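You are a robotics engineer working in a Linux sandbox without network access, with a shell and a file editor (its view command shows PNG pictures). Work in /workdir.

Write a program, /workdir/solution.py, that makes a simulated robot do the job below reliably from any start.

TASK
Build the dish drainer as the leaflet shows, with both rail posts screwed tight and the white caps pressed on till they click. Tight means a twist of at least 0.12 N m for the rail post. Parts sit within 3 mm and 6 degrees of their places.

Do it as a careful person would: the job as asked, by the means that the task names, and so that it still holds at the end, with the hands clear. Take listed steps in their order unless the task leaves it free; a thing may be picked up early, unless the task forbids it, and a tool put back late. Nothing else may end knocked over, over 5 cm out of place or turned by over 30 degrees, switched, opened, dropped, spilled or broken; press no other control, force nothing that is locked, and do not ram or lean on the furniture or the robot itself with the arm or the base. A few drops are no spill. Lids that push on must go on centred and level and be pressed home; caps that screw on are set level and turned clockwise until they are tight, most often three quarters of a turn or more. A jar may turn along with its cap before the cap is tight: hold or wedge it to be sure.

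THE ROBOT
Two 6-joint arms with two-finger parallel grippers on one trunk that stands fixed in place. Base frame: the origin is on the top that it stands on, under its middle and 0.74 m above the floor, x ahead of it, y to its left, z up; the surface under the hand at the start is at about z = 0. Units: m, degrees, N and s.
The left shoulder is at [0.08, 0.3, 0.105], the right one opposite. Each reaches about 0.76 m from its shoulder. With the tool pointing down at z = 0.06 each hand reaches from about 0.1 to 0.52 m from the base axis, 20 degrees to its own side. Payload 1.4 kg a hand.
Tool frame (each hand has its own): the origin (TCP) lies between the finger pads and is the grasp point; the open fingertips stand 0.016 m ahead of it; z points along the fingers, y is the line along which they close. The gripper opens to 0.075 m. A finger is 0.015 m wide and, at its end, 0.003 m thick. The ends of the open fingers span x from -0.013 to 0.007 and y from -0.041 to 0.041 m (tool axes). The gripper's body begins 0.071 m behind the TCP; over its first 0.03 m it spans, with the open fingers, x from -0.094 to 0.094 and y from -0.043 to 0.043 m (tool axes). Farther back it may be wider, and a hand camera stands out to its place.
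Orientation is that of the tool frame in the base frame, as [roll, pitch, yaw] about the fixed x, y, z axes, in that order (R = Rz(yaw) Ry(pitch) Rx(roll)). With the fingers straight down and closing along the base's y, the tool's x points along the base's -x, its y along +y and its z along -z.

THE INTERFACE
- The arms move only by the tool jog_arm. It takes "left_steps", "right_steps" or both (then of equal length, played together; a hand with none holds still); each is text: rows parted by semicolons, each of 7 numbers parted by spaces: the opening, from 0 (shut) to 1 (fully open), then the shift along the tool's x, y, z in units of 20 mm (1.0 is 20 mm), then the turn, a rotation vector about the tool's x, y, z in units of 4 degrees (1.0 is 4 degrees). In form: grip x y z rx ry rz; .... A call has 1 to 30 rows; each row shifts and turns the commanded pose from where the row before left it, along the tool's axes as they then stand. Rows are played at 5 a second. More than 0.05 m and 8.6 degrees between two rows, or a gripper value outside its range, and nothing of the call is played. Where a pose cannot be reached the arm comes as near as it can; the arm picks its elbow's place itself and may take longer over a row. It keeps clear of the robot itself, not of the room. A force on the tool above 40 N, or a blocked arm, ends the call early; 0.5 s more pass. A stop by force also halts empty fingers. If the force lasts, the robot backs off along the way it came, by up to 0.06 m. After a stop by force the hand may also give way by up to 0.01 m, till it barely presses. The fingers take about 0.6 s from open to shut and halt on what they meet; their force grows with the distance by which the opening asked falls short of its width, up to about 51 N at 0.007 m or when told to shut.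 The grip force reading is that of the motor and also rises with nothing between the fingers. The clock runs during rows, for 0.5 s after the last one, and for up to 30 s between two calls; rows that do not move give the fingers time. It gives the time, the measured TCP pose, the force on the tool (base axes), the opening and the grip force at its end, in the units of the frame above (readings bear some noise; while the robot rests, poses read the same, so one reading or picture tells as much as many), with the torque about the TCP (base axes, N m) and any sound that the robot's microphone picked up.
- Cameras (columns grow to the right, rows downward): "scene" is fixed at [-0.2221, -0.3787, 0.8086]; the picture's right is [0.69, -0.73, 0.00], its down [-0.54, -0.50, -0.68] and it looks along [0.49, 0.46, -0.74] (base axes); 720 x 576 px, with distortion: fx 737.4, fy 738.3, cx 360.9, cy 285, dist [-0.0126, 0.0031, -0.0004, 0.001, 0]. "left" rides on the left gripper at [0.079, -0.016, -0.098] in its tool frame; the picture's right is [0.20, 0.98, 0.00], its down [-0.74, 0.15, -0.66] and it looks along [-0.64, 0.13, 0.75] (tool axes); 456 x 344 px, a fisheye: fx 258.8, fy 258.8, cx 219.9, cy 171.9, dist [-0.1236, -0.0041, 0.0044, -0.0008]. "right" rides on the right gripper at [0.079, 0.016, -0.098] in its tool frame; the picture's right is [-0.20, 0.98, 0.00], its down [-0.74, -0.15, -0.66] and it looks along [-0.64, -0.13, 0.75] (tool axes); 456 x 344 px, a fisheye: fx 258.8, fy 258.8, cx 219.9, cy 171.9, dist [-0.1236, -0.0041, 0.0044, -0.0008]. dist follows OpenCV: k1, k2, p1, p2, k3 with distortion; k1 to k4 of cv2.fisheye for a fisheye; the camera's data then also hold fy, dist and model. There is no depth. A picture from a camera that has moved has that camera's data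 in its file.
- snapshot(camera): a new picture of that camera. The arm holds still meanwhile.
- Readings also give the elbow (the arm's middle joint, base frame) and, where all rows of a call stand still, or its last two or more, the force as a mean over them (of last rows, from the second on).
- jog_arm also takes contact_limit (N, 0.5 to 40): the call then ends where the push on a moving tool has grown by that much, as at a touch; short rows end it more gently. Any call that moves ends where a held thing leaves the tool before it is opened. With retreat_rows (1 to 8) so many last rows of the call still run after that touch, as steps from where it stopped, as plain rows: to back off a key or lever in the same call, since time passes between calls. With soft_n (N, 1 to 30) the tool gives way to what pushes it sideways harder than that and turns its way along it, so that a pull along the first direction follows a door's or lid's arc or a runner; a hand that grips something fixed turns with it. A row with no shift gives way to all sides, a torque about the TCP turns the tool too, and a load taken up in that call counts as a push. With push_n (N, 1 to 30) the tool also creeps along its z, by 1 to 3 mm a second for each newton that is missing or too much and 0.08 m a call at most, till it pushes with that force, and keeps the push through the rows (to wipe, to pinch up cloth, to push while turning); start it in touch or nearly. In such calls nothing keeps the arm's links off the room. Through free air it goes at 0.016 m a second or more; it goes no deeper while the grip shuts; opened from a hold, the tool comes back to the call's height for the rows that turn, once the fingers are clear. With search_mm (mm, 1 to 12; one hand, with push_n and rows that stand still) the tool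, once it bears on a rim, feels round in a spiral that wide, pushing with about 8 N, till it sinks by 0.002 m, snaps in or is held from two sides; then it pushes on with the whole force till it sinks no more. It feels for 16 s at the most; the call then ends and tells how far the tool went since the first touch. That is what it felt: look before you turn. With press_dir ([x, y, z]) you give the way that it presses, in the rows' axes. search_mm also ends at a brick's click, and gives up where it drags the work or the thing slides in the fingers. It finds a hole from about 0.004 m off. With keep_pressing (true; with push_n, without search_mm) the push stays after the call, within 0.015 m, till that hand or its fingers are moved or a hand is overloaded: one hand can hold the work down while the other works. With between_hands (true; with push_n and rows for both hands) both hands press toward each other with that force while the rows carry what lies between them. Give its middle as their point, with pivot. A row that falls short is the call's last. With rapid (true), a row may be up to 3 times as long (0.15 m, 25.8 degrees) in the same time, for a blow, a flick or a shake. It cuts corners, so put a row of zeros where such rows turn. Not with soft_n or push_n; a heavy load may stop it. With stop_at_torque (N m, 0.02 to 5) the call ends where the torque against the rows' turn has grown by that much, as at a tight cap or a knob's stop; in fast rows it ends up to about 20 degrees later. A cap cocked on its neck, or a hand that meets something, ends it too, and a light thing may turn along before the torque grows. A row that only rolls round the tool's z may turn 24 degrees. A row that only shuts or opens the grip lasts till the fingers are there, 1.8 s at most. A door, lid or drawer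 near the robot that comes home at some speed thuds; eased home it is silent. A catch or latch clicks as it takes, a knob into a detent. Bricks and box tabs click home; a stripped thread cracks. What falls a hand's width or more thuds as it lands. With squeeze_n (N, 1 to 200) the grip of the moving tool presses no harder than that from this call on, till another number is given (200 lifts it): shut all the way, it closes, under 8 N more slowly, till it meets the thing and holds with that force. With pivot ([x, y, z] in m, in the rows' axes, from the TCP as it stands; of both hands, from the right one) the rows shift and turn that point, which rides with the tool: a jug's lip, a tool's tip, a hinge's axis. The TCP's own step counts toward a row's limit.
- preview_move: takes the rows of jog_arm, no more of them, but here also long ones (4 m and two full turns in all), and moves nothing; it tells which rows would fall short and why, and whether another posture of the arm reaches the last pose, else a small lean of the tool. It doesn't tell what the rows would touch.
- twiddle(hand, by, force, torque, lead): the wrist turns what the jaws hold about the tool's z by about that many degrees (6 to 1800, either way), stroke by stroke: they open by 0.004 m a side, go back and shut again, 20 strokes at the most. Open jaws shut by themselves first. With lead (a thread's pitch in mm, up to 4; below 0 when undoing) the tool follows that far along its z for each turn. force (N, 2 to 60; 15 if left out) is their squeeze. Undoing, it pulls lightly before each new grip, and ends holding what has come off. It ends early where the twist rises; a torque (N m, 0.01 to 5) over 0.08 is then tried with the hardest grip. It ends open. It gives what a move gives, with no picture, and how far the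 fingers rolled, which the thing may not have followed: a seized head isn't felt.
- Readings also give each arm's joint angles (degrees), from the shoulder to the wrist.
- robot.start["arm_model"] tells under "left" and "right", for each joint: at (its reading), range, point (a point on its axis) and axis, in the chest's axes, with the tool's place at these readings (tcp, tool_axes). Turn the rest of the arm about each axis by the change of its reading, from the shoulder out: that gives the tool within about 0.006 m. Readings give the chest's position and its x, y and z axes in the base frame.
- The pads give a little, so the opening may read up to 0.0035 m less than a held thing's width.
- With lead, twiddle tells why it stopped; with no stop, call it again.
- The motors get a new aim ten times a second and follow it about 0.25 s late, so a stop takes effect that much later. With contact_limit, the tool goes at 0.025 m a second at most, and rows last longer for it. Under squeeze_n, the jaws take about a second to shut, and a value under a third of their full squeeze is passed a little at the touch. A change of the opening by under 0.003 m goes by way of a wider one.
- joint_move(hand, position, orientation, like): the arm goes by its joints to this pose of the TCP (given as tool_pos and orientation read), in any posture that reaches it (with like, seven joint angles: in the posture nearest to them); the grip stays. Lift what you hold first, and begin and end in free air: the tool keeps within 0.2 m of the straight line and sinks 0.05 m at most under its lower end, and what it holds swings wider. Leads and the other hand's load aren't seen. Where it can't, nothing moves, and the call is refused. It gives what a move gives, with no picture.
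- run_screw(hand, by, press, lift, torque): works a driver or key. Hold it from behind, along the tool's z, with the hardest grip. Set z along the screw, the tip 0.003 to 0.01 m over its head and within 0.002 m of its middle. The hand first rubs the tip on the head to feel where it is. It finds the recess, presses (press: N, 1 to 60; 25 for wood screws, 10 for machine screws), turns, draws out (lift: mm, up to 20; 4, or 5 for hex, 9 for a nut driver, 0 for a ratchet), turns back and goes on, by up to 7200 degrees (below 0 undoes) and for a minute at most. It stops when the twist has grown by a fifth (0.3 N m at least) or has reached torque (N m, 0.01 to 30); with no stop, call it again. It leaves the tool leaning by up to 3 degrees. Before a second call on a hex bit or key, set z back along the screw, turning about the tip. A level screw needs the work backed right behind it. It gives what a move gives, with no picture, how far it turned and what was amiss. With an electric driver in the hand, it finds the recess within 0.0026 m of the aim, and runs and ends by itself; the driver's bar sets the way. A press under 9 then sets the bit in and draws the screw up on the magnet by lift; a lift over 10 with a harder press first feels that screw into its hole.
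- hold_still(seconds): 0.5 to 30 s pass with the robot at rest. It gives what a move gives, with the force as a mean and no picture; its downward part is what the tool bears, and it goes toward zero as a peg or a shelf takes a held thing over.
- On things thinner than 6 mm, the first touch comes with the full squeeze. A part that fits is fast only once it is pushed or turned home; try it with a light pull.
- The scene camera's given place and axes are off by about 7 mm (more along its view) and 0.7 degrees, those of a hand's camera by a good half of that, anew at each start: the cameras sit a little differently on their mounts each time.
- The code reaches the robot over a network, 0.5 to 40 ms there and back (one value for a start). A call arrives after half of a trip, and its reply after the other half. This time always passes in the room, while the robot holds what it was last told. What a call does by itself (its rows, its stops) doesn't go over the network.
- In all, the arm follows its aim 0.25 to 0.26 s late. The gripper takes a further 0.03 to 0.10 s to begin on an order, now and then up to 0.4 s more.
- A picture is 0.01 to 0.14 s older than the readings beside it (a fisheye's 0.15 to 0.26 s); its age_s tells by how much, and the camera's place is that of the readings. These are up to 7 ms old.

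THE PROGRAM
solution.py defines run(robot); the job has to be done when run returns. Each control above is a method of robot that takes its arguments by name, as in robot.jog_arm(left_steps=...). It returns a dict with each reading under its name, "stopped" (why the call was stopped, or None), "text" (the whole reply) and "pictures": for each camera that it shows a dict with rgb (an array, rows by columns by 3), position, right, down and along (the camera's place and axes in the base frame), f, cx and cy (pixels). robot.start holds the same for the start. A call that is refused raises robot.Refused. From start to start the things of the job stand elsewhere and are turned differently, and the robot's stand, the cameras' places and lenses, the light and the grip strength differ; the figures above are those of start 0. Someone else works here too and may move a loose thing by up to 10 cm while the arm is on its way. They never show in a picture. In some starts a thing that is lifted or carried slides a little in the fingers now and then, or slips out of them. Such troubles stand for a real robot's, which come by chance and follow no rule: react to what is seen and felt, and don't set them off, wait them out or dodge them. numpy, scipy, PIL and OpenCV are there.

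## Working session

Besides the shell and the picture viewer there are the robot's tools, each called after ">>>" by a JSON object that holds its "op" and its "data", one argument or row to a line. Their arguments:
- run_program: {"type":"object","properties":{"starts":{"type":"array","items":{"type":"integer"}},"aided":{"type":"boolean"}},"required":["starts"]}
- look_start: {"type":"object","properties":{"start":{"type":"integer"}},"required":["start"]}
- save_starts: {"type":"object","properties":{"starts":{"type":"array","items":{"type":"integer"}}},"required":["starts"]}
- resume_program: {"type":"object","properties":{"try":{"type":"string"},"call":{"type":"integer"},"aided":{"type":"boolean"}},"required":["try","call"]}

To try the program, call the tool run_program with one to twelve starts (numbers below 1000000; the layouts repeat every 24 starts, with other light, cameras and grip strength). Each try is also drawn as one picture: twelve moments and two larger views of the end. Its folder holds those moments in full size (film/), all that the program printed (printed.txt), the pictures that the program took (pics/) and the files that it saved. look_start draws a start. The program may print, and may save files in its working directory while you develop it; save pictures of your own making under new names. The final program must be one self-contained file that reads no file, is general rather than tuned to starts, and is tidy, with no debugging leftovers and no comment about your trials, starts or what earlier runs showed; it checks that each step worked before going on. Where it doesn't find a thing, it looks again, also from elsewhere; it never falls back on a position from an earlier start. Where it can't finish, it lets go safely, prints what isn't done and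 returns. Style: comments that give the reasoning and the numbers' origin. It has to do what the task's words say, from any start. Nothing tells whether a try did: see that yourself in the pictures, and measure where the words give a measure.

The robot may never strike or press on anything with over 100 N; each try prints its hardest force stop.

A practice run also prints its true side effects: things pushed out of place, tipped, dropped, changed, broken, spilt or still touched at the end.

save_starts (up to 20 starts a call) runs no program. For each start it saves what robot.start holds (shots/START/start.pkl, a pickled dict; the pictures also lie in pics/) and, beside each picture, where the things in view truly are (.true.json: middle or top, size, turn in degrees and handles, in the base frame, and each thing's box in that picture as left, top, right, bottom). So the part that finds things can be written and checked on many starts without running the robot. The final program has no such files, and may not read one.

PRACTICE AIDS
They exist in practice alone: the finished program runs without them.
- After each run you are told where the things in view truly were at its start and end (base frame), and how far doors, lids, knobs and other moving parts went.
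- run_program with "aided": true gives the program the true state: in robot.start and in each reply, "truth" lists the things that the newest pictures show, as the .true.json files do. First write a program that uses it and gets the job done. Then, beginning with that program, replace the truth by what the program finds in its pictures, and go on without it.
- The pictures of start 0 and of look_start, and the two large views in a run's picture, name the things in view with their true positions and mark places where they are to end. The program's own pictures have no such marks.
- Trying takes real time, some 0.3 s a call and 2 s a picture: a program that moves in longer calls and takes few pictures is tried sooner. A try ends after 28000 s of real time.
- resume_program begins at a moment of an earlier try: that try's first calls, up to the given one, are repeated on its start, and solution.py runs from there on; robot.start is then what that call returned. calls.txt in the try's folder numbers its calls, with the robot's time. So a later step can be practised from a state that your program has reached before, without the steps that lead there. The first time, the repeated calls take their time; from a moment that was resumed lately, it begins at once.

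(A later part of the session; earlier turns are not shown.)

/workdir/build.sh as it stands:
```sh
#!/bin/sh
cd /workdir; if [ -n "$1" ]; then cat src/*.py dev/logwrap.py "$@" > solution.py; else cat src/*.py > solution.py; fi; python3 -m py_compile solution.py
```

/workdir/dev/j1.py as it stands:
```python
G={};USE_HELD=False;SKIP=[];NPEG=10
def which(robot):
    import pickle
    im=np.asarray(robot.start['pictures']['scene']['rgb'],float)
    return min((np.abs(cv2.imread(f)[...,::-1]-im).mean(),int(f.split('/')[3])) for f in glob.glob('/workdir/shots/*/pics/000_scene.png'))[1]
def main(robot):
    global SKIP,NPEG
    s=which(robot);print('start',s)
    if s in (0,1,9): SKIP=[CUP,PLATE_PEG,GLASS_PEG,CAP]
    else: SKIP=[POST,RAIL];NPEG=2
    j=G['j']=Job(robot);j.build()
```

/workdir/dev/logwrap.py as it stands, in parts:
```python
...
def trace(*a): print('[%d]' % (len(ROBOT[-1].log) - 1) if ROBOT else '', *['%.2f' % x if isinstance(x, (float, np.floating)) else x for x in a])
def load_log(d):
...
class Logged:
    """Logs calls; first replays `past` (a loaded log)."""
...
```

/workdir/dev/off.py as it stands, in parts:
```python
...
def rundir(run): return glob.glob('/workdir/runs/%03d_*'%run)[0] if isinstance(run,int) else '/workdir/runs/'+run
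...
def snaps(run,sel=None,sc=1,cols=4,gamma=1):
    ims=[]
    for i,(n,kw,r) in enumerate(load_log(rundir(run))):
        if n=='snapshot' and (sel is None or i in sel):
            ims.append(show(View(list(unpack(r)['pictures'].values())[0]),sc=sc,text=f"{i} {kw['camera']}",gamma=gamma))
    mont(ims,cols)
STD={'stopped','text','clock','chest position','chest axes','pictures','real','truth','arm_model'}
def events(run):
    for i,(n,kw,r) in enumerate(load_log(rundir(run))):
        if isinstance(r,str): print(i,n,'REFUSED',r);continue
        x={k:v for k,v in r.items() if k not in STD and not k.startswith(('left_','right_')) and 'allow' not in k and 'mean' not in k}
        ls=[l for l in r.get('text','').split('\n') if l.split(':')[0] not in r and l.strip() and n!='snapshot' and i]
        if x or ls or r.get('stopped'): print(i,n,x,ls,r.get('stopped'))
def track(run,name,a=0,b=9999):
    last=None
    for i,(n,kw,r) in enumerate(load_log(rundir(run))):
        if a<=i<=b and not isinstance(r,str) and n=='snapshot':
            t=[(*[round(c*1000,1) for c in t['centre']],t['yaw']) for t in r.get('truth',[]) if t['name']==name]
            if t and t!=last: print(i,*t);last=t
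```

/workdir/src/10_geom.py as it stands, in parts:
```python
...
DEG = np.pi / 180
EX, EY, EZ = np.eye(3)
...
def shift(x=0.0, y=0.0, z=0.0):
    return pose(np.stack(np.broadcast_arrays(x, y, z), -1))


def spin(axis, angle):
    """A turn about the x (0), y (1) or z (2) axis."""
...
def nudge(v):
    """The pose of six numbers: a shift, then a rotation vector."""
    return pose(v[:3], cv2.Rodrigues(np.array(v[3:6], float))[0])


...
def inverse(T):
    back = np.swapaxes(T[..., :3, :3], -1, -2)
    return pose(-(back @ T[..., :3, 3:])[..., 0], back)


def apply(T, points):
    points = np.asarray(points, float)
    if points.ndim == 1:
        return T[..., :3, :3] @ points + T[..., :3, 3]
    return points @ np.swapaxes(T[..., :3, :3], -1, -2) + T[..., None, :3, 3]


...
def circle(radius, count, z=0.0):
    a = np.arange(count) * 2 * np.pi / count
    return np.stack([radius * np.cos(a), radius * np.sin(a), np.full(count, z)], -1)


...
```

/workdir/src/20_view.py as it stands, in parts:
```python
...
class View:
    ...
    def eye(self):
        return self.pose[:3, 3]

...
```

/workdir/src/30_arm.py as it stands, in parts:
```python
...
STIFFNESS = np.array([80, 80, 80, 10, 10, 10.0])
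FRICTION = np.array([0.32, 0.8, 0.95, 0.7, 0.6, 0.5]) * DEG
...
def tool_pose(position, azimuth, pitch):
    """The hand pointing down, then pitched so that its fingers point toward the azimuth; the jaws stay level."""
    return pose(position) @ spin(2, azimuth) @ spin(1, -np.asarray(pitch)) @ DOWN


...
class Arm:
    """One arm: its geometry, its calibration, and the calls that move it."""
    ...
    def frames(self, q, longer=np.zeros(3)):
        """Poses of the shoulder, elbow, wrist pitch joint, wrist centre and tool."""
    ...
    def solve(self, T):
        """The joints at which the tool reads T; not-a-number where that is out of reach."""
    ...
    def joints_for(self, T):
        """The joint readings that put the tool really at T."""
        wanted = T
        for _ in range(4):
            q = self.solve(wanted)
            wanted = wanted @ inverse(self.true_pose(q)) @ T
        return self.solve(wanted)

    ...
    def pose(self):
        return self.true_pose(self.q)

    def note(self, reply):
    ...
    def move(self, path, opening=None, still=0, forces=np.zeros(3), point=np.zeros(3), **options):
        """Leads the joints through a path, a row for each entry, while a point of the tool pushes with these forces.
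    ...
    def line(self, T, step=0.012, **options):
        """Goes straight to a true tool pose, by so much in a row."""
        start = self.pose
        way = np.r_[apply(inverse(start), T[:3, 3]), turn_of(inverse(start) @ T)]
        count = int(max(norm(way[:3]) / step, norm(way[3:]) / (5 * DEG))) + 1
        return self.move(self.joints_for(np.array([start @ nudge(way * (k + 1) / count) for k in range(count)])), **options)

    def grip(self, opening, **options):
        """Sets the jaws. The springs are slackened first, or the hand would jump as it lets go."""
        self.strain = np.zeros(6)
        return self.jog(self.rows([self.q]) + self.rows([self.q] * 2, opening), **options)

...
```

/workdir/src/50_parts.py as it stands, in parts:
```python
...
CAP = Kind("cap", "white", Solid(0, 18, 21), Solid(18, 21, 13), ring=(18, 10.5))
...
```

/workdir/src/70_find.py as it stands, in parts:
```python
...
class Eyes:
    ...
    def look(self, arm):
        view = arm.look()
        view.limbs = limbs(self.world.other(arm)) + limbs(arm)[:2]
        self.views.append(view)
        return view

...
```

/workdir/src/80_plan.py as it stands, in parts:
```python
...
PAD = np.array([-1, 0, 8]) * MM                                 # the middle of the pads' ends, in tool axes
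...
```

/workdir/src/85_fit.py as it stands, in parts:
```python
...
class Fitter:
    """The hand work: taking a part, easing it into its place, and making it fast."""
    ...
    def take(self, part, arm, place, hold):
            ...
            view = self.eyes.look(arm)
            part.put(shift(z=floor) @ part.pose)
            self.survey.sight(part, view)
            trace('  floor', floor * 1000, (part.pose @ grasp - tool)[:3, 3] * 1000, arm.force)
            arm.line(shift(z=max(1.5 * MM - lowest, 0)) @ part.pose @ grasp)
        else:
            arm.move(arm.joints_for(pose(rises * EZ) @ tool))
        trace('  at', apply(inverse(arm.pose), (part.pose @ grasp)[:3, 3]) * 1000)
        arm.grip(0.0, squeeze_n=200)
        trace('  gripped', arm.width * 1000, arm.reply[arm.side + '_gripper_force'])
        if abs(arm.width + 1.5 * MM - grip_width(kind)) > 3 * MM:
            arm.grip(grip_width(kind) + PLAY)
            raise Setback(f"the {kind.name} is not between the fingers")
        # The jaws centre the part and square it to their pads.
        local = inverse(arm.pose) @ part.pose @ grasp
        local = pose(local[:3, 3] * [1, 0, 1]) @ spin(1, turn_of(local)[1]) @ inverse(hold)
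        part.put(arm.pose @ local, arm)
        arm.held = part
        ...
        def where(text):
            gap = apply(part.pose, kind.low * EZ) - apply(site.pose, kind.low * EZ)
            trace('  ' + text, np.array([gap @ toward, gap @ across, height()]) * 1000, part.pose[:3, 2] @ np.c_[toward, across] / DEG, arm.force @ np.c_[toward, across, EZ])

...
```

View /workdir/v/m.png

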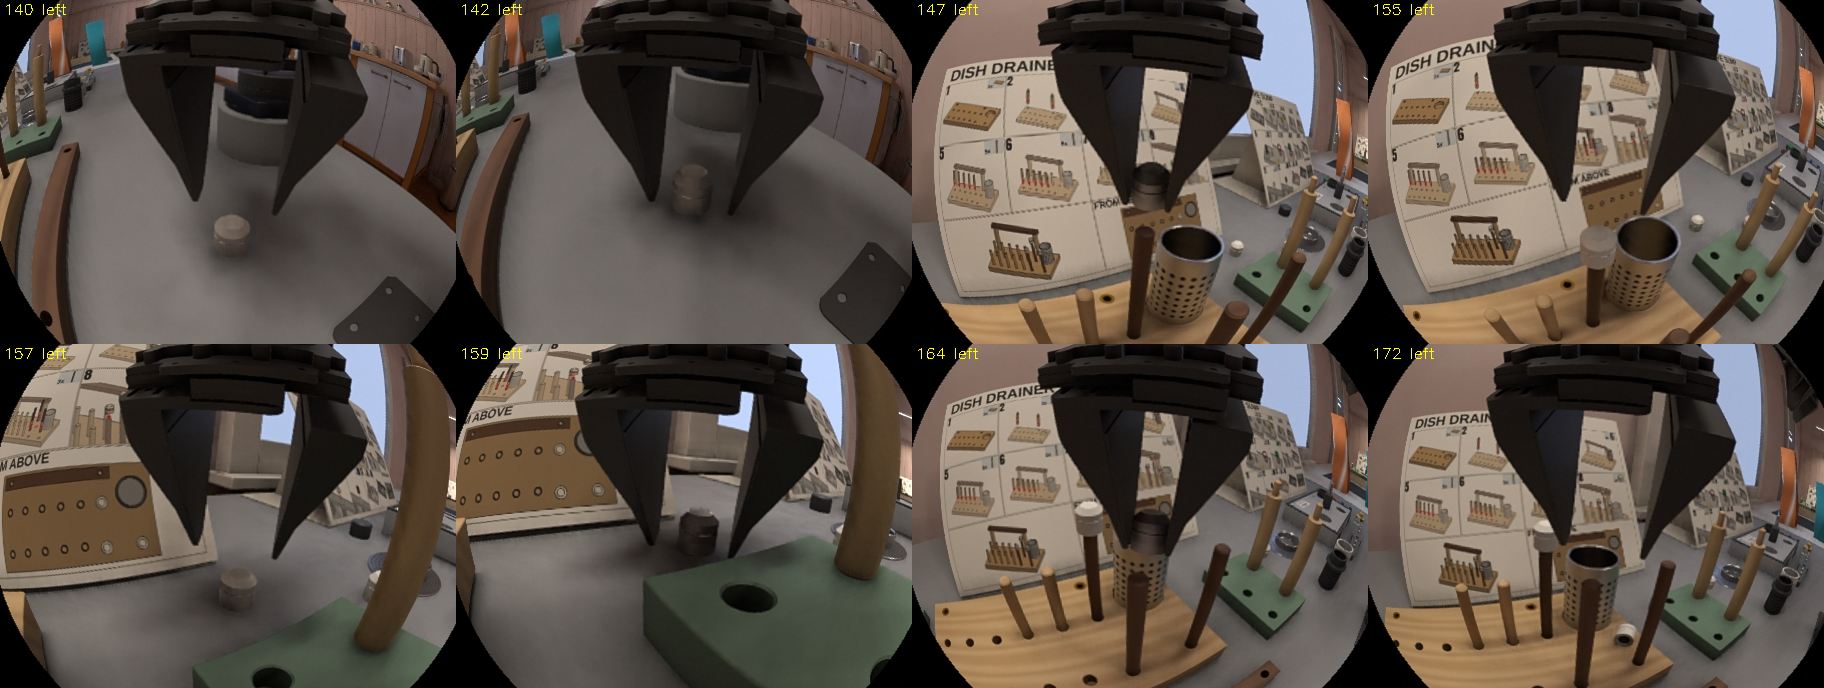

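```bash
cd /workdir && sed -i "s/STD={'stopped'/STD={'taken','stopped'/" dev/off.py && cat > dev/e8.py <<'E'
RESUME=('018_start2',155)
_confirm=Fitter.confirm
def confirm(self,arm,part):
    T=arm.pose
    _confirm(self,arm,part)
    if part.kind is not CAP: return
    hold=tool_pose((0,0,.012),0,18*DEG)@pose(-PAD);T=pose(part.pose[:3,3]+.003*EZ)@spin(2,np.arctan2(-T[0,1],T[1,1]))@hold
    arm.line(T,still=2);trace('at',(arm.pose-T)[:3,3]*1000);self.eyes.look(arm);arm.grip(0.)
    pt=apply(inverse(hold),np.zeros(3));P0=arm.pose
    def rep(t): trace(t,(arm.pose-P0)[:3,3]*1000,arm.force,arm.width,(arm.q-arm.aim)/DEG,{k:v for k,v in arm.reply.items() if 'sound' in k or 'stop' in k or 'heard' in k})
    q=arm.joints_for(shift(z=-.003)@arm.pose)
    for F in (10,20,25,28,31,34,37,40,43):
        arm.move(np.array([q,q]),forces=-F*EZ,point=pt);rep(F)
        if 'click' in arm.reply['text']: print(arm.reply['text']);break
    arm.move(np.array([q,q]),forces=np.outer([-15,-1],EZ),point=pt);rep('relaxed');arm.grip(.04);_confirm(self,arm,part)
    raise Exception('done')
Fitter.confirm=confirm
E
./build.sh dev/j1.py dev/e8.py; sed -n '/rail post [lr]/,/Traceback/p' runs/018_start0/out.txt | grep -v '^\[[0-9]*\]         ' | cut -c1-150 | head -78
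```

```text
[47] rail post right pitch 66.00 cost 5.77 [ 336.83 -185.45   79.53] to [448.61 216.24  85.5 ] t 100.60
[49]   holder 0.00 [0. 0. 0.]
[49]   part 0.76 [ 338.15 -184.46   79.59] [0.03 0.05]
[49]   moved [1.32 1.03 0.06]
[50]   at [-4.6  -1.8  -0.46]
[51]   gripped 20.60 50.80
[53]   hover side -1 [-0.97 -1.07 14.26] [11.65  0.05] [ 4.72 -2.99 -0.4 ]
[54]   base 0 nan [0. 0. 0.]
[54]   held 0.93 [-0.15 -2.73 -0.24] [-0.    0.03  1.22]
[55]   landed [-2.01 -1.13 -0.5 ] [11.47  0.17] [ 1.46 -1.12  3.6 ]
[56]   dragged [ 0.65  2.73 -1.32] [12.36 -0.33] [-5.6   2.81  3.4 ]
[57]   upright [ 2.86 -0.58 -3.41] [0.08 0.59] [ 4.56 -0.78  6.2 ]
[59]   hover side -1 [-2.1  -2.3   1.18] [10.86  0.57] [-5.94  3.45  0.1 ]
[60]   base 0 nan [0. 0. 0.]
[60]   held 0.88 [ 0.25 -0.2   0.01] [-0.    0.16  0.06]
[61]   landed [-4.92 -1.11 -1.39] [12.05 -0.21] [ 0.77 -0.25  2.5 ]
[62]   dragged [ 3.99  1.26 -8.79] [11.47  0.44] [-6.71  2.78  3.  ]
[63]   upright [  5.45  -0.66 -10.29] [-0.58  0.18] [ 5.44 -2.54  6.7 ]
[63]   strokes 15.00 -67.50
[64]   turned 67.50 [0.28, 0.22, 0.07] [-4.  -8.6  3.1] [-3.75 -4.05  3.04] [-0.11 -0.38  0.28  1.29  0.77 -0.01]
[67]   base 4 0.80 [-0.14  2.69  1.59]
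[67]   seated 0.79 [-0.09 -0.03  6.99] [ 0.31 -0.14]
[69]   turned 150.00 [-0.05, 0.03, 0.07] [-1.5 -6.7  3.2] [ 2.26 -1.71  7.43] [-0.34 -1.34  2.28 -1.89  0.88  1.46]
[72]   base 1 1.00 [ 0.01 -1.16 -0.61]
[72]   seated 0.79 [-0.12 -0.04  7.81] [ 0.22 -0.25]
[74]   turned 232.50 [-0.17, 0.02, 0.08] [-1.8 -6.6  2.1] [ 3.31 -2.    7.87] [-0.36 -1.28  2.12 -1.94  0.63  1.49]
[77]   base 5 1.00 [-0.23  4.24  2.5 ]
[77]   seated 0.74 [-0.15 -0.02  6.97] [-0.08 -0.14]
[79]   turned 315.00 [0.02, 0.01, 0.07] [-3.1 -8.3 -0.2] [ 1.63 -2.26  8.13] [-0.21 -0.7   0.62 -0.34  0.22  0.72]
[82]   base 3 1.00 [-0.05  2.97  1.68]
[82]   seated 0.68 [-0.18 -0.01  6.4 ] [-0.15 -0.08]
[84]   turned 397.50 [0.02, 0.13, 0.06] [-3.4 -7.9  1.1] [ 1.29 -2.13  8.85] [-0.24 -1.66  2.4  -1.71  0.67  1.34]
[87]   base 8 1.00 [-0.7   4.71  2.96]
[87]   seated 0.65 [-0.38  0.04  6.16] [-0.44  0.09]
[89]   turned 480.00 [-0.04, 0.09, 0.08] [-3.2 -7.6  1.3] [ 0.34 -2.56  9.29] [-0.15 -2.19  3.32 -2.16  0.56  1.33]
[92]   base 3 1.00 [-0.06  2.35  1.35]
[92]   seated 0.63 [-0.32  0.03  5.36] [-0.5   0.01]
[94]   turned 562.50 [-0.08, 0.04, 0.1] [-2.9 -7.1  0.8] [ 0.58 -2.78  8.39] [-0.22 -2.24  3.49 -2.28  0.75  1.39]
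[97]   base 3 1.00 [-0.06  2.75  1.58]
[97]   seated 0.60 [-0.36  0.01  5.23] [-0.74  0.03]
[99]   turned 645.00 [0.05, 0.08, 0.1] [-3.2 -8.4  1.8] [ 0.27 -2.6   7.83] [-0.24 -1.89  2.72 -1.66  0.93  1.4 ]
[102]   base 13 0.87 [-0.58  4.08  2.59]
[102]   seated 0.53 [-0.29  0.    5.36] [-0.65 -0.06]
[104]   turned 727.50 [-0.06, 0.07, 0.09] [-2.4 -8.6  0.4] [-0.53 -3.09  4.82] [-0.33 -2.29  3.9  -2.31  1.39  1.45]
[107]   base 12 0.86 [4.89 3.76 2.9 ]
[107]   seated 0.58 [-0.31  0.01  5.55] [-0.85 -0.07]
[109]   turned 810.00 [0.03, 0.06, 0.08] [-2.5 -6.8  1.2] [-0.18 -2.94  5.85] [-0.24 -2.33  3.88 -2.36  0.88  1.14]
[112]   base 13 0.87 [-0.52  3.77  2.41]
[112]   seated 0.59 [-0.36  0.02  4.7 ] [-0.63  0.08]
[114]   turned 892.50 [0.09, -0.06, 0.03] [-3.8 -7.8  1. ] [ 2.46 -2.52  7.88] [-0.26 -1.54  2.14 -1.69  0.43  1.42]
[117]   base 13 0.76 [-0.43  3.41  2.2 ]
[117]   seated 0.73 [-0.32  0.02  3.86] [-0.12 -0.07]
[119]   turned 975.00 [0.04, 0.07, 0.1] [-2.4 -7.6 -0.4] [ 0.57 -3.3   5.72] [-0.37 -1.87  2.76 -1.59  1.2   1.47]
[122]   base 13 0.87 [-0.63  4.4   2.82]
[122]   seated 0.56 [-0.35  0.02  5.02] [-0.76  0.02]
[124]   turned 1057.50 [-0.1, 0.08, 0.08] [-2.2 -7.6  0.2] [ 1.3  -2.81  4.17] [-0.44 -2.18  3.78 -2.59  1.32  1.51]
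[127]   base 13 0.81 [-0.51  3.54  2.3 ]
[127]   seated 0.56 [-0.33  0.01  3.91] [-0.59 -0.08]
[129]   turned 1140.00 [-0.09, 0.06, 0.1] [-2.9 -8.7  0.6] [ 1.55 -3.27  4.53] [-0.31 -1.76  2.87 -1.88  0.63  1.14]
[132]   base 13 0.87 [-0.65  4.45  2.87]
[132]   seated 0.53 [-0.33 -0.    4.94] [-0.78 -0.22]
[134]   turned 1222.50 [0.08, 0.13, 0.1] [-3.8 -8.4  1.7] [ 3.16 -3.45  7.23] [-0.39 -0.18 -0.97  0.8   0.37  1.02]
[137]   base 13 0.87 [-0.43  3.26  2.08]
[137]   seated 0.66 [-0.33  0.01  2.76] [-0.38 -0.21]
[139]   turned 1305.00 [0.04, 0.03, 0.08] [-2.9 -7.3  1. ] [ 3.5  -3.5   6.41] [-0.48 -1.59  2.15 -1.69  0.92  1.82]
[142]   base 10 0.91 [-0.54  3.91  2.48]
[142]   seated 0.60 [-0.3  -0.01  2.96] [-0.49 -0.21]
[144]   turned 1387.50 [0.2, -0.02, 0.05] [-4.  -8.2  1.1] [ 2.05 -3.9   5.45] [-0.33  0.02 -1.29  1.32  0.32  0.83]
[147]   base 13 0.81 [-0.49  3.54  2.29]
[147]   seated 0.58 [-0.3 -0.   3.1] [-0.5  -0.16]
[149]   turned 1470.00 [0.03, 0.06, 0.21] [-2.6 -8.2  0.8] [ 4.24 -3.57  5.45] [-0.64 -1.82  2.66 -2.16  1.35  2.05]
[152]   base 13 0.81 [3.98 4.07 3.03]
[152]   seated 0.69 [-0.13 -0.03  4.13] [-0.11 -0.24]
[154]   turned 1552.50 [0.1, 0.03, 0.26] [-3.2 -9.7  0. ] [ 3.93 -3.94  3.88] [-0.66 -1.51  2.2  -1.68  1.36  1.89]
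[157]   base 12 0.92 [-0.39  3.15  2.  ]
[157]   seated 0.66 [ 0.15 -0.08  1.78] [ 0.09 -0.31]
[159]   turned 1635.00 [-0.22, -0.16, 0.24] [ 1.3 -6.9 -0.9] [14.83 -0.41  7.44] [-1.28 -0.61  0.88 -3.06  1.1   1.94]
Traceback (most recent call last):
```

>>> {"op": "resume_program", "data": {
  "try": "018_start2",
  "call": 155,
  "aided": true
}}

```text
start 2: the program ran to its end; ended at 297 s after 16 calls; force stops 0; side effects: none; picture: runs/019_start2/film.png
truly, at the start (base frame, m): drainer base middle [0.363, 0.114, 0.014], turned -92.0 degrees; plate peg middle [0.248, 0.403, 0.054], turned -99.0 degrees; plate peg middle [0.293, 0.396, 0.054], turned -99.0 degrees; plate peg middle [0.337, 0.389, 0.054], turned -99.0 degrees; plate peg middle [0.382, 0.382, 0.054], turned -99.0 degrees; plate peg middle [0.426, 0.375, 0.054], turned -99.0 degrees; plate peg middle [0.24, 0.35, 0.054], turned -99.0 degrees; plate peg middle [0.284, 0.343, 0.054], turned -99.0 degrees; plate peg middle [0.329, 0.336, 0.054], turned -99.0 degrees; plate peg middle [0.373, 0.328, 0.054], turned -99.0 degrees; plate peg middle [0.413, 0.317, 0.054], turned -98.0 degrees; glass peg middle [0.265, -0.13, 0.074], turned -92.0 degrees; glass peg middle [0.315, -0.132, 0.074], turned -92.0 degrees; glass peg middle [0.365, -0.133, 0.074], turned -92.0 degrees; cloth rail middle [0.225, 0.046, 0.008], turned -96.0 degrees; cutlery cup middle [0.16, -0.125, 0.05], turned -3.0 degrees
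truly, at the end (base frame, m): drainer base middle [0.363, 0.114, 0.014], turned -92.0 degrees; plate peg middle [0.401, 0.388, 0.054], turned -99.0 degrees; plate peg middle [0.446, 0.38, 0.054], turned -99.0 degrees; plate peg middle [0.377, 0.089, 0.058], turned -171.0 degrees; plate peg middle [0.379, 0.129, 0.058], turned 178.0 degrees; glass peg middle [0.376, 0.049, 0.078], turned -81.0 degrees; glass peg middle [0.301, 0.051, 0.078], turned -72.0 degrees; glass peg middle [0.298, -0.013, 0.078], turned -49.0 degrees; cloth rail middle [0.225, 0.046, 0.008], turned -96.0 degrees; cutlery cup middle [0.389, -0.009, 0.06], turned -23.0 degrees; peg cap middle [0.373, -0.258, 0.011], turned -125.0 degrees; peg cap middle [0.435, -0.174, 0.011], turned -46.0 degrees; peg cap middle [0.376, 0.049, 0.144], turned -60.0 degrees; rail post middle [0.279, -0.177, 0.084], turned -93.0 degrees; rail post middle [0.349, -0.181, 0.084], turned -93.0 degrees; leaflet middle [0.58, 0.016, 0.133], turned -91.0 degrees
```

```bash
cd /workdir && sed -n '/live from/,/Traceback/p' runs/019_start2/out.txt | cut -c1-200 | grep -v "^left_\|^right_\|^chest"; for s in 1 9; do grep -h "rail post [lr]\|strokes\|upright\|turned\| at " runs/018_start$s/out.txt | cut -c1-110; done
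```

```text
--- live from here
[155]   base 25 1.00 [-1.02 -1.72  0.12]
[155]         0.45 [-0.87 -1.66] -0.24
[155]   seated 0.60 [-0.16 -0.08  3.35] [-0.01 -0.08]
[156] at [ 0.49 -0.84 -4.62]
[159] 10 [-0.65 -0.17 -3.03] [ 2.7 -1.5 12.6] 0.02 [-0.06 -1.76 -3.39 -1.44 -0.06 -0.1 ] {'stopped': None, 'heard': 'snap'}
[160] 20 [-1.94  1.31 -4.67] [-0.1 -1.1 19.2] 0.02 [-0.04 -4.44 -5.3  -3.69 -0.07 -0.2 ] {'stopped': None}
[161] 25 [-3.21  2.31 -7.24] [ 0.4 -0.8 23.8] 0.02 [-0.01 -5.8  -5.84 -5.   -0.49 -0.29] {'stopped': None}
[162] 28 [-2.59  1.52 -7.02] [-1.5  1.6 21.1] 0.02 [-0.01 -6.18 -5.29 -5.31 -0.46 -0.44] {'stopped': None}
[163] 31 [ -4.22   1.86 -11.8 ] [ 1.7 -1.5 26.9] 0.02 [-0.13 -7.02 -6.75 -6.64 -0.35 -0.42] {'stopped': None}
[164] 34 [ -3.72   2.14 -11.96] [-2.8  1.3 24.5] 0.02 [-0.17 -7.6  -5.82 -7.13 -0.32  0.49] {'stopped': None}
[165] 37 [ -3.02   2.52 -12.62] [-0.6  1.  28.5] 0.02 [-0.06 -8.27 -6.53 -7.88 -0.42  0.33] {'stopped': None}
[166] 40 [ -3.7    1.95 -12.92] [ 0.5  0.1 31.4] 0.02 [-0.08 -9.05 -7.18 -8.58 -0.37  0.34] {'stopped': None}
[167] 43 [ -3.79   2.15 -13.39] [ 0.4 -0.8 35.1] 0.02 [-0.1  -9.84 -7.76 -9.34 -0.33  0.31] {'stopped': None}
[168] relaxed [ 1.98  1.07 -0.48] [-3.5  2.2 -2.3] 0.02 [ 0.13  0.93 -0.41  1.27 -0.42  0.37] {'stopped': None}
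[171]   base 27 1.00 [ 1.39 -0.37 -0.77]
[171]         1.05 [1.05 0.09] 0.11
[171]   seated 0.54 [-0.21 -0.11  2.08] [-0.09 -0.04]
Traceback (most recent call last):
[45] rail post left pitch 42.00 cost 4.73 [408.2  -73.51  79.49] to [423.68 335.81  85.5 ] t 73.70
[49]   at [-5.01  0.69 -4.51]
[56]   upright [ 16.84  -3.03 -11.9 ] [-2.3   0.76] [ 6.33 -1.44  3.2 ]
[56]   strokes 67.50 -97.50
[57]   turned 97.50 [0.02, -0.2, 0.06] [-0.9 -3.2 -2.2] [11.76  5.36 -3.87] [-0.21  0.64  0.92 -3.73  0.65  0.
[62]   turned 262.50 [0.02, 0.02, 0.07] [-4.1 -2.8 -1.1] [-13.12   6.86 -10.43] [-0.08  0.7   1.82 -0.81  2.6 
[67]   turned 427.50 [0.04, 0.03, 0.05] [-3.2 -2.8 -1.5] [-4.06  3.35 -2.14] [-0.17  0.2   0.76 -0.92  1.28  1
[72]   turned 592.50 [0.07, 0.03, 0.0] [-3.  -2.3 -2.2] [-6.22  2.8  -2.67] [-0.06 -0.22  1.34 -0.94  1.17  1.
[77]   turned 757.50 [0.05, 0.03, 0.04] [-3.7 -3.4 -1.9] [-5.94  1.96 -2.64] [-0.19 -0.25  1.26 -0.95  1.13  1
[82]   turned 922.50 [0.02, -0.02, 0.04] [-3.5 -2.6 -2.2] [-5.49  2.05 -4.18] [-0.33 -0.05  1.15 -0.98  1.32  
[87]   turned 1087.50 [0.05, 0.02, 0.02] [-2.8 -3.3 -1.6] [-4.64  2.03 -3.31] [-0.37 -0.01  0.78 -0.83  1.32  
[92]   turned 1252.50 [0.07, 0.0, 0.07] [-3.8 -2.9 -1.5] [-4.72  2.22 -4.7 ] [-0.32 -0.12  1.11 -1.11  1.29  1
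[97]   turned 1417.50 [0.08, -0.01, 0.0] [-3.5 -2.4 -1.4] [-4.51  2.07 -4.81] [-0.28 -0.24  1.18 -1.22  1.19  
[102]   turned 1582.50 [0.09, 0.03, -0.01] [-3.8 -2.6 -1.9] [-4.22  2.85 -5.11] [-0.25 -0.14  0.97 -1.11  1.29
[107]   turned 1747.50 [0.09, 0.01, 0.01] [-3.9 -1.9 -1.5] [-4.21  2.52 -5.49] [-0.31 -0.    0.85 -1.01  1.31 
[112]   turned 1912.50 [0.07, 0.03, 0.05] [-3.1 -1.7 -2.2] [-4.81  2.27 -4.49] [-0.39 -0.13  0.76 -0.84  1.4  
[117]   turned 2077.50 [0.07, -0.02, 0.08] [-4.4 -2.8 -2.6] [-5.88  2.34 -5.04] [-0.32  0.16  0.53 -0.22  1.4 
[122]   turned 2242.50 [0.04, 0.04, 0.0] [-3.6 -2.5 -1.3] [-4.2   2.56 -5.25] [-0.37  0.05  0.7  -0.92  1.4   
[127]   turned 2407.50 [0.04, 0.04, 0.0] [-3.9 -2.  -2. ] [-3.89  2.39 -6.25] [-0.33  0.02  1.01 -1.25  1.27  
[45] rail post right pitch 66.00 cost 5.68 [ 341.5  -162.94   79.5 ] to [439.81 242.72  85.5 ] t 89.80
[48]   at [-7.03  1.29 -0.26]
[55]   upright [  9.59  -2.57 -11.73] [-0.99  0.59] [11.18 -2.48  5.8 ]
[55]   strokes 15.00 -52.50
[56]   turned 52.50 [0.1, 0.3, 0.08] [-4.6 -9.2  4.5] [-7.52 -6.82  1.97] [-0.15 -1.55  2.17  1.03  1.46 -0.1 
[61]   turned 120.00 [0.13, -0.15, 0.09] [-3.1 -5.9  3. ] [ 1.74 -1.58  7.24] [-0.26 -0.5   0.51 -0.35  0.54  
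[66]   turned 187.50 [0.05, -0.15, 0.07] [-1.5 -6.5  2.5] [ 2.09 -1.31  6.88] [-0.38 -0.88  1.36 -1.15  1.05  
[71]   turned 255.00 [0.06, -0.08, 0.1] [-2.1 -8.   0.5] [ 3.76 -0.93  8.66] [-0.34 -0.78  1.05 -1.28  0.55  1
[76]   turned 322.50 [0.04, 0.0, 0.05] [-2.3 -7.1  0.8] [ 3.19 -1.4   7.93] [-0.37 -0.98  1.46 -1.42  0.77  1.
[81]   turned 390.00 [0.04, 0.0, 0.08] [-3.  -8.7 -0.1] [ 3.89 -1.1   7.65] [-0.39 -0.69  0.94 -1.15  0.63  1.
[86]   turned 457.50 [0.01, 0.01, 0.09] [-2.9 -6.5  0.4] [ 3.39 -1.8   7.15] [-0.4  -0.66  0.74 -0.73  0.61  0
[91]   turned 525.00 [-0.04, -0.22, 0.1] [-2.1 -8.7 -0.6] [ 4.72 -1.7   7.19] [-0.44 -0.59  0.73 -0.98  0.41  
[96]   turned 592.50 [0.04, -0.17, 0.08] [-4.  -7.8  0.8] [ 3.53 -1.99  6.94] [-0.44 -0.93  1.28 -1.18  0.78  
[101]   turned 660.00 [0.12, -0.1, 0.06] [-3.2 -8.4  0.1] [ 4.03 -1.92  6.19] [-0.38 -0.51  0.59 -0.75  0.37  
[106]   turned 727.50 [0.03, -0.06, 0.08] [-3.1 -7.2  0. ] [ 4.17 -2.46  5.56] [-0.47 -0.86  1.35 -1.26  0.63 
[111]   turned 795.00 [0.07, 0.01, 0.09] [-2.4 -8.6  0.3] [ 3.08 -2.67  5.52] [-0.49 -1.03  1.47 -1.07  0.9   
[116]   turned 862.50 [0.03, -0.06, 0.07] [-3.1 -7.3 -0.4] [ 3.99 -2.91  5.19] [-0.47 -0.57  0.61 -0.48  0.43 
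[121]   turned 930.00 [0.02, -0.03, 0.08] [-3.7 -8.   0.8] [ 3.42 -2.75  5.1 ] [-0.56 -1.14  1.68 -1.25  1.06 
[126]   turned 997.50 [0.04, 0.02, 0.05] [-3.8 -7.6  0.2] [ 3.77 -2.94  5.96] [-0.5  -0.97  1.19 -0.89  0.69  
[131]   turned 1065.00 [-0.02, -0.03, 0.08] [-2.7 -7.3  0.1] [ 3.8  -3.23  5.31] [-0.44 -0.63  0.52 -0.29  0.3
[136]   turned 1132.50 [0.08, -0.12, 0.09] [-1.8 -6.8 -0.9] [ 2.08 -3.99 -0.92] [-0.58 -0.8   1.73 -0.87  1.17
[141]   turned 1200.00 [0.04, -0.06, 0.06] [-2.4 -7.5  0.4] [ 3.92 -3.27  4.21] [-0.6  -1.54  2.59 -2.02  1.12
[146]   turned 1267.50 [0.07, -0.12, 0.1] [-3.3 -8.3  0.9] [ 3.71 -3.65  3.91] [-0.48 -0.72  0.78 -0.36  0.33 
[151]   turned 1335.00 [0.04, -0.06, 0.08] [-3.  -7.9 -0.1] [ 4.39 -3.46  4.23] [-0.61 -1.34  2.09 -1.67  1.02
[156]   turned 1402.50 [0.02, -0.02, 0.1] [-3.1 -8.1  0.1] [ 4.13 -3.2   4.32] [-0.6  -1.17  1.62 -1.25  1.04 
[161]   turned 1470.00 [0.05, 0.06, 0.23] [-3.4 -8.2 -0.1] [ 3.28 -4.05  3.57] [-0.67 -1.23  1.59 -0.91  1.52 
[166]   turned 1537.50 [0.01, 0.04, 0.26] [-2.5 -6.8  0.5] [ 2.56 -4.45  3.29] [-0.61 -1.23  1.52 -0.64  1.32 
```

```bash
cd /workdir
cat >> dev/off.py <<'E'
def aim_history(run):
    """per jog call: (call, side, aims rows (joint), q after, q before, reply, kw)"""
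    log=load_log(rundir(run));robot=Logged(None,log);A={h:Arm(robot,h) for h in('left','right')};T={h:a.read.copy() for h,a in A.items()};out=[]
    for i,(n,kw,r) in enumerate(log):
        if isinstance(r,str) or i==0 or n=='snapshot': continue
        if n=='joint_move': T[kw['hand']]=pose(kw['position'],Rotation.from_euler('xyz',kw['orientation'],degrees=True).as_matrix())
        for h,a in A.items():
            q0=a.q;a.note(r)
            if h+'_steps' in kw:
                Ts=[T[h]]
                for row in kw[h+'_steps'].split(';'):
                    v=np.array(row.split(),float);Ts.append(Ts[-1]@nudge(np.r_[v[1:4]*.02,v[4:]*4*DEG]))
                T[h]=a.read.copy() if r['stopped'] else Ts[-1];out.append((i,a,a.solve(np.array(Ts)),a.q.copy(),q0,r,kw))
    return out,log
E
cat > /tmp/a.py <<'E'
exec(open('/workdir/dev/off.py').read())
def grav(a,q):
    sh,el,kn,wr,tool=a.frames(q);W=apply(tool,np.array([-0.04,0,-0.1]));g=np.zeros(6)
    for j,f,ax in((1,sh,1),(2,el,1),(3,kn,1),(4,wr,0)): g[j]=np.cross(W-f[:3,3],-EZ)@f[:3,ax]
    return g
im=np.full((6*170,6*250,3),255,np.uint8)
for c,s in enumerate((0,1,9,2,8,19)):
    H,log=aim_history('018_start%d'%s);D={'left':[],'right':[]}
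    for i,a,A,q,q0,r,kw in H:
        if i+1<len(log) and log[i+1][0]=='snapshot' and len(A)>6 and np.abs(A[-1]-A[-3]).max()<1e-4:
            # play through a deadband model to get the expected side
            x=q0.copy()
            for k in A: x=np.clip(x,k-FRICTION,k+FRICTION)
            D[a.side].append(((A[-1]-q)/DEG,(A[-1]-x)/FRICTION,grav(a,q)))
    for h,d in D.items():
        E,S,Gv=map(np.array,zip(*d));o=[]
        for j in range(6):
            X=np.c_[S[:,j],Gv[:,j],S[:,j]*np.abs(Gv[:,j])][:,:3 if j in(1,2) else 2];p=np.linalg.lstsq(X,E[:,j],rcond=None)[0];o.append('%s %.2f |'%(p,(E[:,j]-X@p).std()))
            for e,sg,g in zip(E[:,j],S[:,j],Gv[:,j] if 0<j<5 else np.random.rand(len(E))*.4):
                cv2.circle(im,(int(c*250+40+g*(350 if j<3 or j==5 else 1000)+60*(j==4)),int(j*170+85-e*38)),2,(255,0,0) if sg>.9 else (0,0,255) if sg<-.9 else (0,160,0),-1 if h=='left' else 1)
            cv2.line(im,(c*250,j*170+85),(c*250+240,j*170+85),(0,0,0))
        print(s,h[0],len(E),*o)
cv2.imwrite('/workdir/v/m.png',im)
E
python3 /tmp/a.py
```

```text
0 l 8 [0.38 0.  ] 0.35 | [-0.31 -0.51  3.76] 0.15 | [ 0.6  -1.59 -0.2 ] 0.72 | [ 0.46 -1.17] 0.39 | [ 0.84 -7.83] 0.25 | [0.46 0.  ] 0.32 |
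0 r 12 [0.47 0.  ] 0.39 | [-0.15 -0.44  3.45] 0.20 | [-0.25 -0.96  3.81] 0.43 | [ 0.95 -0.18] 0.49 | [ 0.89 -4.64] 0.16 | [0.54 0.  ] 0.39 |
1 l 8 [0.29 0.  ] 0.22 | [-0.32 -0.51  4.33] 0.14 | [ 0.08 -1.25  3.37] 0.25 | [1.   0.04] 0.34 | [ 0.58 -6.22] 0.21 | [0.48 0.  ] 0.28 |
1 r 10 [0.26 0.  ] 0.31 | [ 0.02 -0.21  3.34] 0.31 | [ 2.73 -1.06 -5.87] 0.51 | [0.61 0.31] 0.45 | [ 0.8  -5.57] 0.25 | [0.24 0.  ] 0.33 |
9 l 9 [0.38 0.  ] 0.18 | [-0.15 -0.74  3.43] 0.10 | [-0.12 -0.2   3.74] 0.22 | [ 0.79 -1.41] 0.26 | [ 0.91 -2.87] 0.09 | [0.49 0.  ] 0.27 |
9 r 10 [0.36 0.  ] 0.08 | [ 0.09 -0.39  2.25] 0.18 | [ 0.43 -0.29  1.95] 0.21 | [ 1.   -3.08] 0.32 | [ 0.81 -2.07] 0.22 | [0.67 0.  ] 0.15 |
2 l 28 [0.34 0.  ] 0.22 | [-0.04 -1.23  3.11] 0.25 | [0.73 0.29 0.24] 0.47 | [ 0.69 -2.16] 0.37 | [ 0.44 -9.28] 0.18 | [0.49 0.  ] 0.21 |
2 r 15 [0.37 0.  ] 0.20 | [ 0.05 -0.22  2.46] 0.23 | [ 0.82 -0.91 -0.25] 0.49 | [ 0.59 -0.22] 0.21 | [ 0.78 -3.98] 0.13 | [0.46 0.  ] 0.27 |
8 l 10 [0.36 0.  ] 0.26 | [-0.16  0.16  2.96] 0.07 | [ 0.77 -0.39  0.08] 0.29 | [ 0.74 -0.19] 0.39 | [ 0.65 -7.17] 0.20 | [0.49 0.  ] 0.26 |
8 r 12 [0.43 0.  ] 0.09 | [ 0.33 -0.15  1.6 ] 0.22 | [-0.07 -0.5   3.11] 0.18 | [ 0.76 -3.84] 0.23 | [ 1.01 -5.53] 0.07 | [0.61 0.  ] 0.14 |
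19 l 9 [0.44 0.  ] 0.17 | [-0.4  -0.59  4.35] 0.26 | [ 1.15  0.07 -1.41] 0.25 | [ 0.78 -0.86] 0.18 | [ 0.97 -5.24] 0.11 | [0.57 0.  ] 0.31 |
19 r 13 [0.39 0.  ] 0.35 | [ 0.04 -0.63  3.17] 0.22 | [-0.35 -0.58  4.41] 0.28 | [ 0.86 -1.65] 0.47 | [ 0.83 -2.95] 0.22 | [0.51 0.  ] 0.53 |
```

View /workdir/v/m.png

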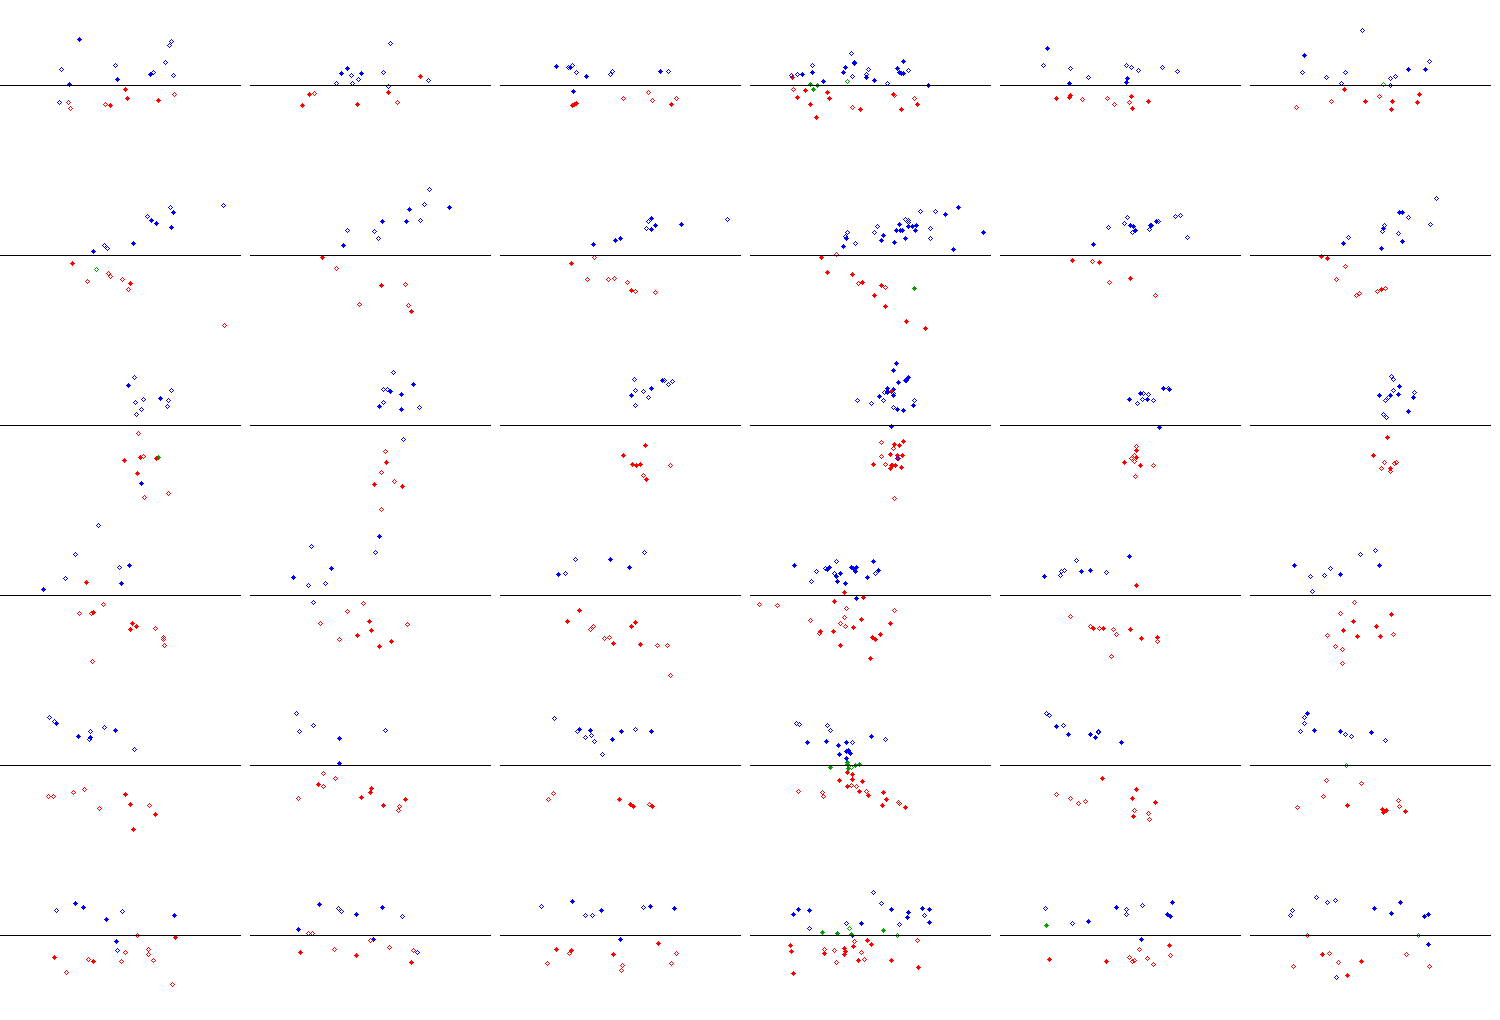

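```bash
cd /workdir && cat > dev/fric.py <<'E'
exec(open('/workdir/dev/off.py').read())
from scipy.optimize import least_squares
def levers(a,q):
    # d z / d q of elbow, and of 4 tool points (origin, +x, +y, +z)
    F=a.frames(q+1e-5*np.eye(7,6,-1));z=np.stack([F[1][:,2,3],F[2][:,2,3],F[4][:,2,3],F[4][:,2,0],F[4][:,2,1],F[4][:,2,2]]);return (z[:,1:]-z[:,:1])/1e-5
D=[]
for run in sys.argv[1:]:
    H,log=aim_history(os.path.basename(run))
    for i,a,A,q,q0,r,kw in H:
        if r[a.side+'_gripper_force']<3 and len(A)>5 and i+1<len(log) and (log[i+1][0]=='snapshot' or 'squeeze_n' in log[i+1][1]) and a.frames(q)[-1][2,3]>.06:
            x=q0.copy()
            for k in A: x=np.clip(x,k-FRICTION,k+FRICTION)
            D.append(((A[-1]-q)/DEG,(A[-1]-x)/FRICTION,levers(a,q),sys.argv.index(run)*2+(a.side=='right')))
E,S,L,R=map(np.array,zip(*D));print(len(E))
def model(p):
    hand=L[:,2]+p[7]*L[:,3]+p[8]*L[:,5];load=np.abs(hand+p[9]*L[:,1]+p[10]*L[:,0])
    return S*(p[:6]+p[6]*load/STIFFNESS/DEG)+p[11]*(L[:,2]+p[12]*L[:,3]+p[13]*L[:,5])/STIFFNESS/DEG
use=np.abs(S)>.99
p=least_squares(lambda p:(model(p)-E)[use],np.r_[[.3]*6,2,-.04,-.12,.5,.5,.8,0,-.1],loss='soft_l1',f_scale=.15).x
np.set_printoptions(precision=3);print(p);r=np.where(use,E-model(p),np.nan);print(np.nanstd(r,0),1.48*np.nanmedian(np.abs(r),0))
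np.set_printoptions(precision=2)
for k in np.unique(R): print(k,(R==k).sum(),np.nanmedian((r*S)[R==k],0),np.nanmedian(r[R==k],0))
E
python3 dev/fric.py runs/018_* runs/017_*
```

```text
302
[ 0.311 -0.104 -0.012  0.42   0.678  0.567  1.464 -0.037 -0.121  2.643 -0.635  0.411 -0.021 -0.134]
[0.265 0.319 0.579 0.455 0.221 0.304] [0.234 0.24  0.34  0.345 0.211 0.245]
2 8 [ 0.01 -0.04 -0.06 -0.42  0.1  -0.07] [-0.07 -0.1  -0.22  0.38 -0.05 -0.02]
3 30 [-0.14  0.2   0.41  0.52  0.02  0.11] [ 0.17  0.13 -0.5   0.58  0.09  0.17]
4 24 [-0.06 -0.05 -0.    0.12 -0.18  0.15] [-0.05 -0.07  0.    0.14  0.15  0.15]
5 10 [-0.13  0.04  0.04 -0.3  -0.01 -0.27] [-0.16  0.02 -0.37  0.09  0.06  0.25]
6 9 [ 0.13 -0.05  0.04 -0.13  0.19 -0.08] [ 0.06 -0.13 -0.09 -0.04 -0.11 -0.09]
7 13 [-0.01  0.11 -0.04  0.05 -0.05  0.04] [-0.05 -0.07 -0.09 -0.04  0.05  0.06]
8 27 [-0.05 -0.05 -0.08 -0.06 -0.27 -0.17] [-0.05 -0.18  0.   -0.16 -0.06 -0.06]
9 13 [-0.04  0.04 -0.04 -0.1  -0.06 -0.2 ] [ 0.01 -0.04 -0.05  0.04  0.06  0.16]
10 10 [-0.02 -0.04 -0.08 -0.05 -0.13 -0.13] [-0.08 -0.02 -0.03  0.06  0.09 -0.02]
11 13 [ 0.1   0.06 -0.1  -0.03  0.22  0.02] [ 0.06 -0.05 -0.07  0.06 -0.09 -0.  ]
12 9 [ 0.17 -0.14  0.07  0.01  0.05 -0.11] [-0.17 -0.15 -0.06  0.02 -0.03  0.11]
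13 33 [-0.21  0.02  0.18  0.13  0.09  0.08] [ 0.21 -0.02 -0.14  0.11  0.11  0.07]
14 5 [-0.08 -0.14 -0.07 -0.57 -0.08  0.27] [-0.04 -0.23  0.07  0.57  0.09  0.27]
15 13 [0.21 0.14 0.07 0.05 0.11 0.05] [ 0.17  0.14 -0.34  0.3  -0.04 -0.12]
16 4 [ 0.13 -0.13 -0.22 -0.07  0.06  0.05] [-0.13 -0.21  0.17  0.09  0.11  0.05]
17 13 [ 0.02  0.11  0.11 -0.08 -0.05  0.07] [ 0.02 -0.25  0.11  0.08 -0.04 -0.11]
18 4 [ 0.08 -0.17 -0.23  0.06  0.09  0.05] [-0.08 -0.14  0.27  0.16  0.14  0.09]
19 13 [ 0.1   0.07 -0.05 -0.14 -0.1  -0.08] [ 0.1  -0.13 -0.05  0.15  0.07 -0.08]
20 5 [-0.01 -0.09  0.06 -0.13 -0.01 -0.01] [ 0.08 -0.09 -0.06 -0.08 -0.11 -0.16]
21 12 [ 0.09  0.04 -0.01 -0.1   0.16 -0.12] [-0.07  0.03 -0.14  0.18  0.09  0.1 ]
22 5 [-0.03 -0.02 -0.21 -0.17  0.1  -0.05] [-0.09  0.11 -0.21  0.05  0.12 -0.03]
23 12 [0.07 0.01 0.14 0.11 0.1  0.06] [-0.03 -0.11  0.09  0.06  0.11  0.06]
24 5 [ 0.13  0.01 -0.2  -0.22 -0.13 -0.1 ] [ 0.1   0.01 -0.2   0.22 -0.13 -0.11]
25 12 [ 0.09 -0.12 -0.01  0.02 -0.01  0.  ] [-0.01 -0.09  0.01 -0.02  0.08 -0.  ]
```

```bash
cd /workdir && sed -n '/rail post [lr]/,/Traceback/p' runs/018_start1/out.txt | cut -c1-130 | head -22; grep seated runs/018_start1/out.txt | tail -3; python3 - <<'E'
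exec(open('/workdir/dev/off.py').read())
track('018_start1','rail post',45);events('018_start1')
snaps('018_start1',[48,52,53,60,65,130],cols=4)
E
```

```text
[45] rail post left pitch 42.00 cost 4.73 [408.2  -73.51  79.49] to [423.68 335.81  85.5 ] t 73.70
[48]   holder 0.00 [0. 0. 0.]
[48]   part 0.82 [410.34 -77.3   79.56] [-0.14 -0.04]
[48]   moved [ 2.02 -3.83  0.07]
[49]   at [-5.01  0.69 -4.51]
[50]   gripped 20.50 53.20
[52]   hover side 1 [-6.1  1.  10. ] [12.71 -0.41] [ 4.89 -1.28  1.7 ]
[53]   base 10 1.00 [-3.13  1.65 -0.27]
[53]   held 0.79 [ 2.64 -2.5  -0.62] [ 0.   -0.54  0.79]
[54]   landed [-7.4   1.03 -4.93] [12.72 -0.26] [ 2.95 -1.77  3.5 ]
[55]   dragged [24.04 -6.02 -4.71] [8.51 1.1 ] [-4.09  1.38 -2.2 ]
[56]   upright [ 16.84  -3.03 -11.9 ] [-2.3   0.76] [ 6.33 -1.44  3.2 ]
[56]   strokes 67.50 -97.50
[57]   turned 97.50 [0.02, -0.2, 0.06] [-0.9 -3.2 -2.2] [11.76  5.36 -3.87] [-0.21  0.64  0.92 -3.73  0.65  0.91]
[60]   base 58 1.00 [-5.97 -4.9   1.36]
[60]         8.46 [-3.79 -4.23] 0.85
[60]   seated 0.13 [-0.07  0.02  1.2 ] [0.03 0.05]
[62]   turned 262.50 [0.02, 0.02, 0.07] [-4.1 -2.8 -1.1] [-13.12   6.86 -10.43] [-0.08  0.7   1.82 -0.81  2.6   1.97]
[65]   base 61 1.00 [-0.04  0.37  0.89]
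[65]         1.56 [-0.16  0.61] 0.51
[65]   seated 0.13 [-0.2  -0.03 -2.5 ] [-0.47 -0.14]
[67]   turned 427.50 [0.04, 0.03, 0.05] [-3.2 -2.8 -1.5] [-4.06  3.35 -2.14] [-0.17  0.2   0.76 -0.92  1.28  1.79]
[120]   seated 0.14 [-0.1  0.  -1.2] [-0.07  0.  ]
[125]   seated 0.14 [-0.16 -0.01 -2.42] [-0.21 -0.02]
[130]   seated 0.12 [-0.14 -0.01 -8.42] [-0.23 -0.05]
```

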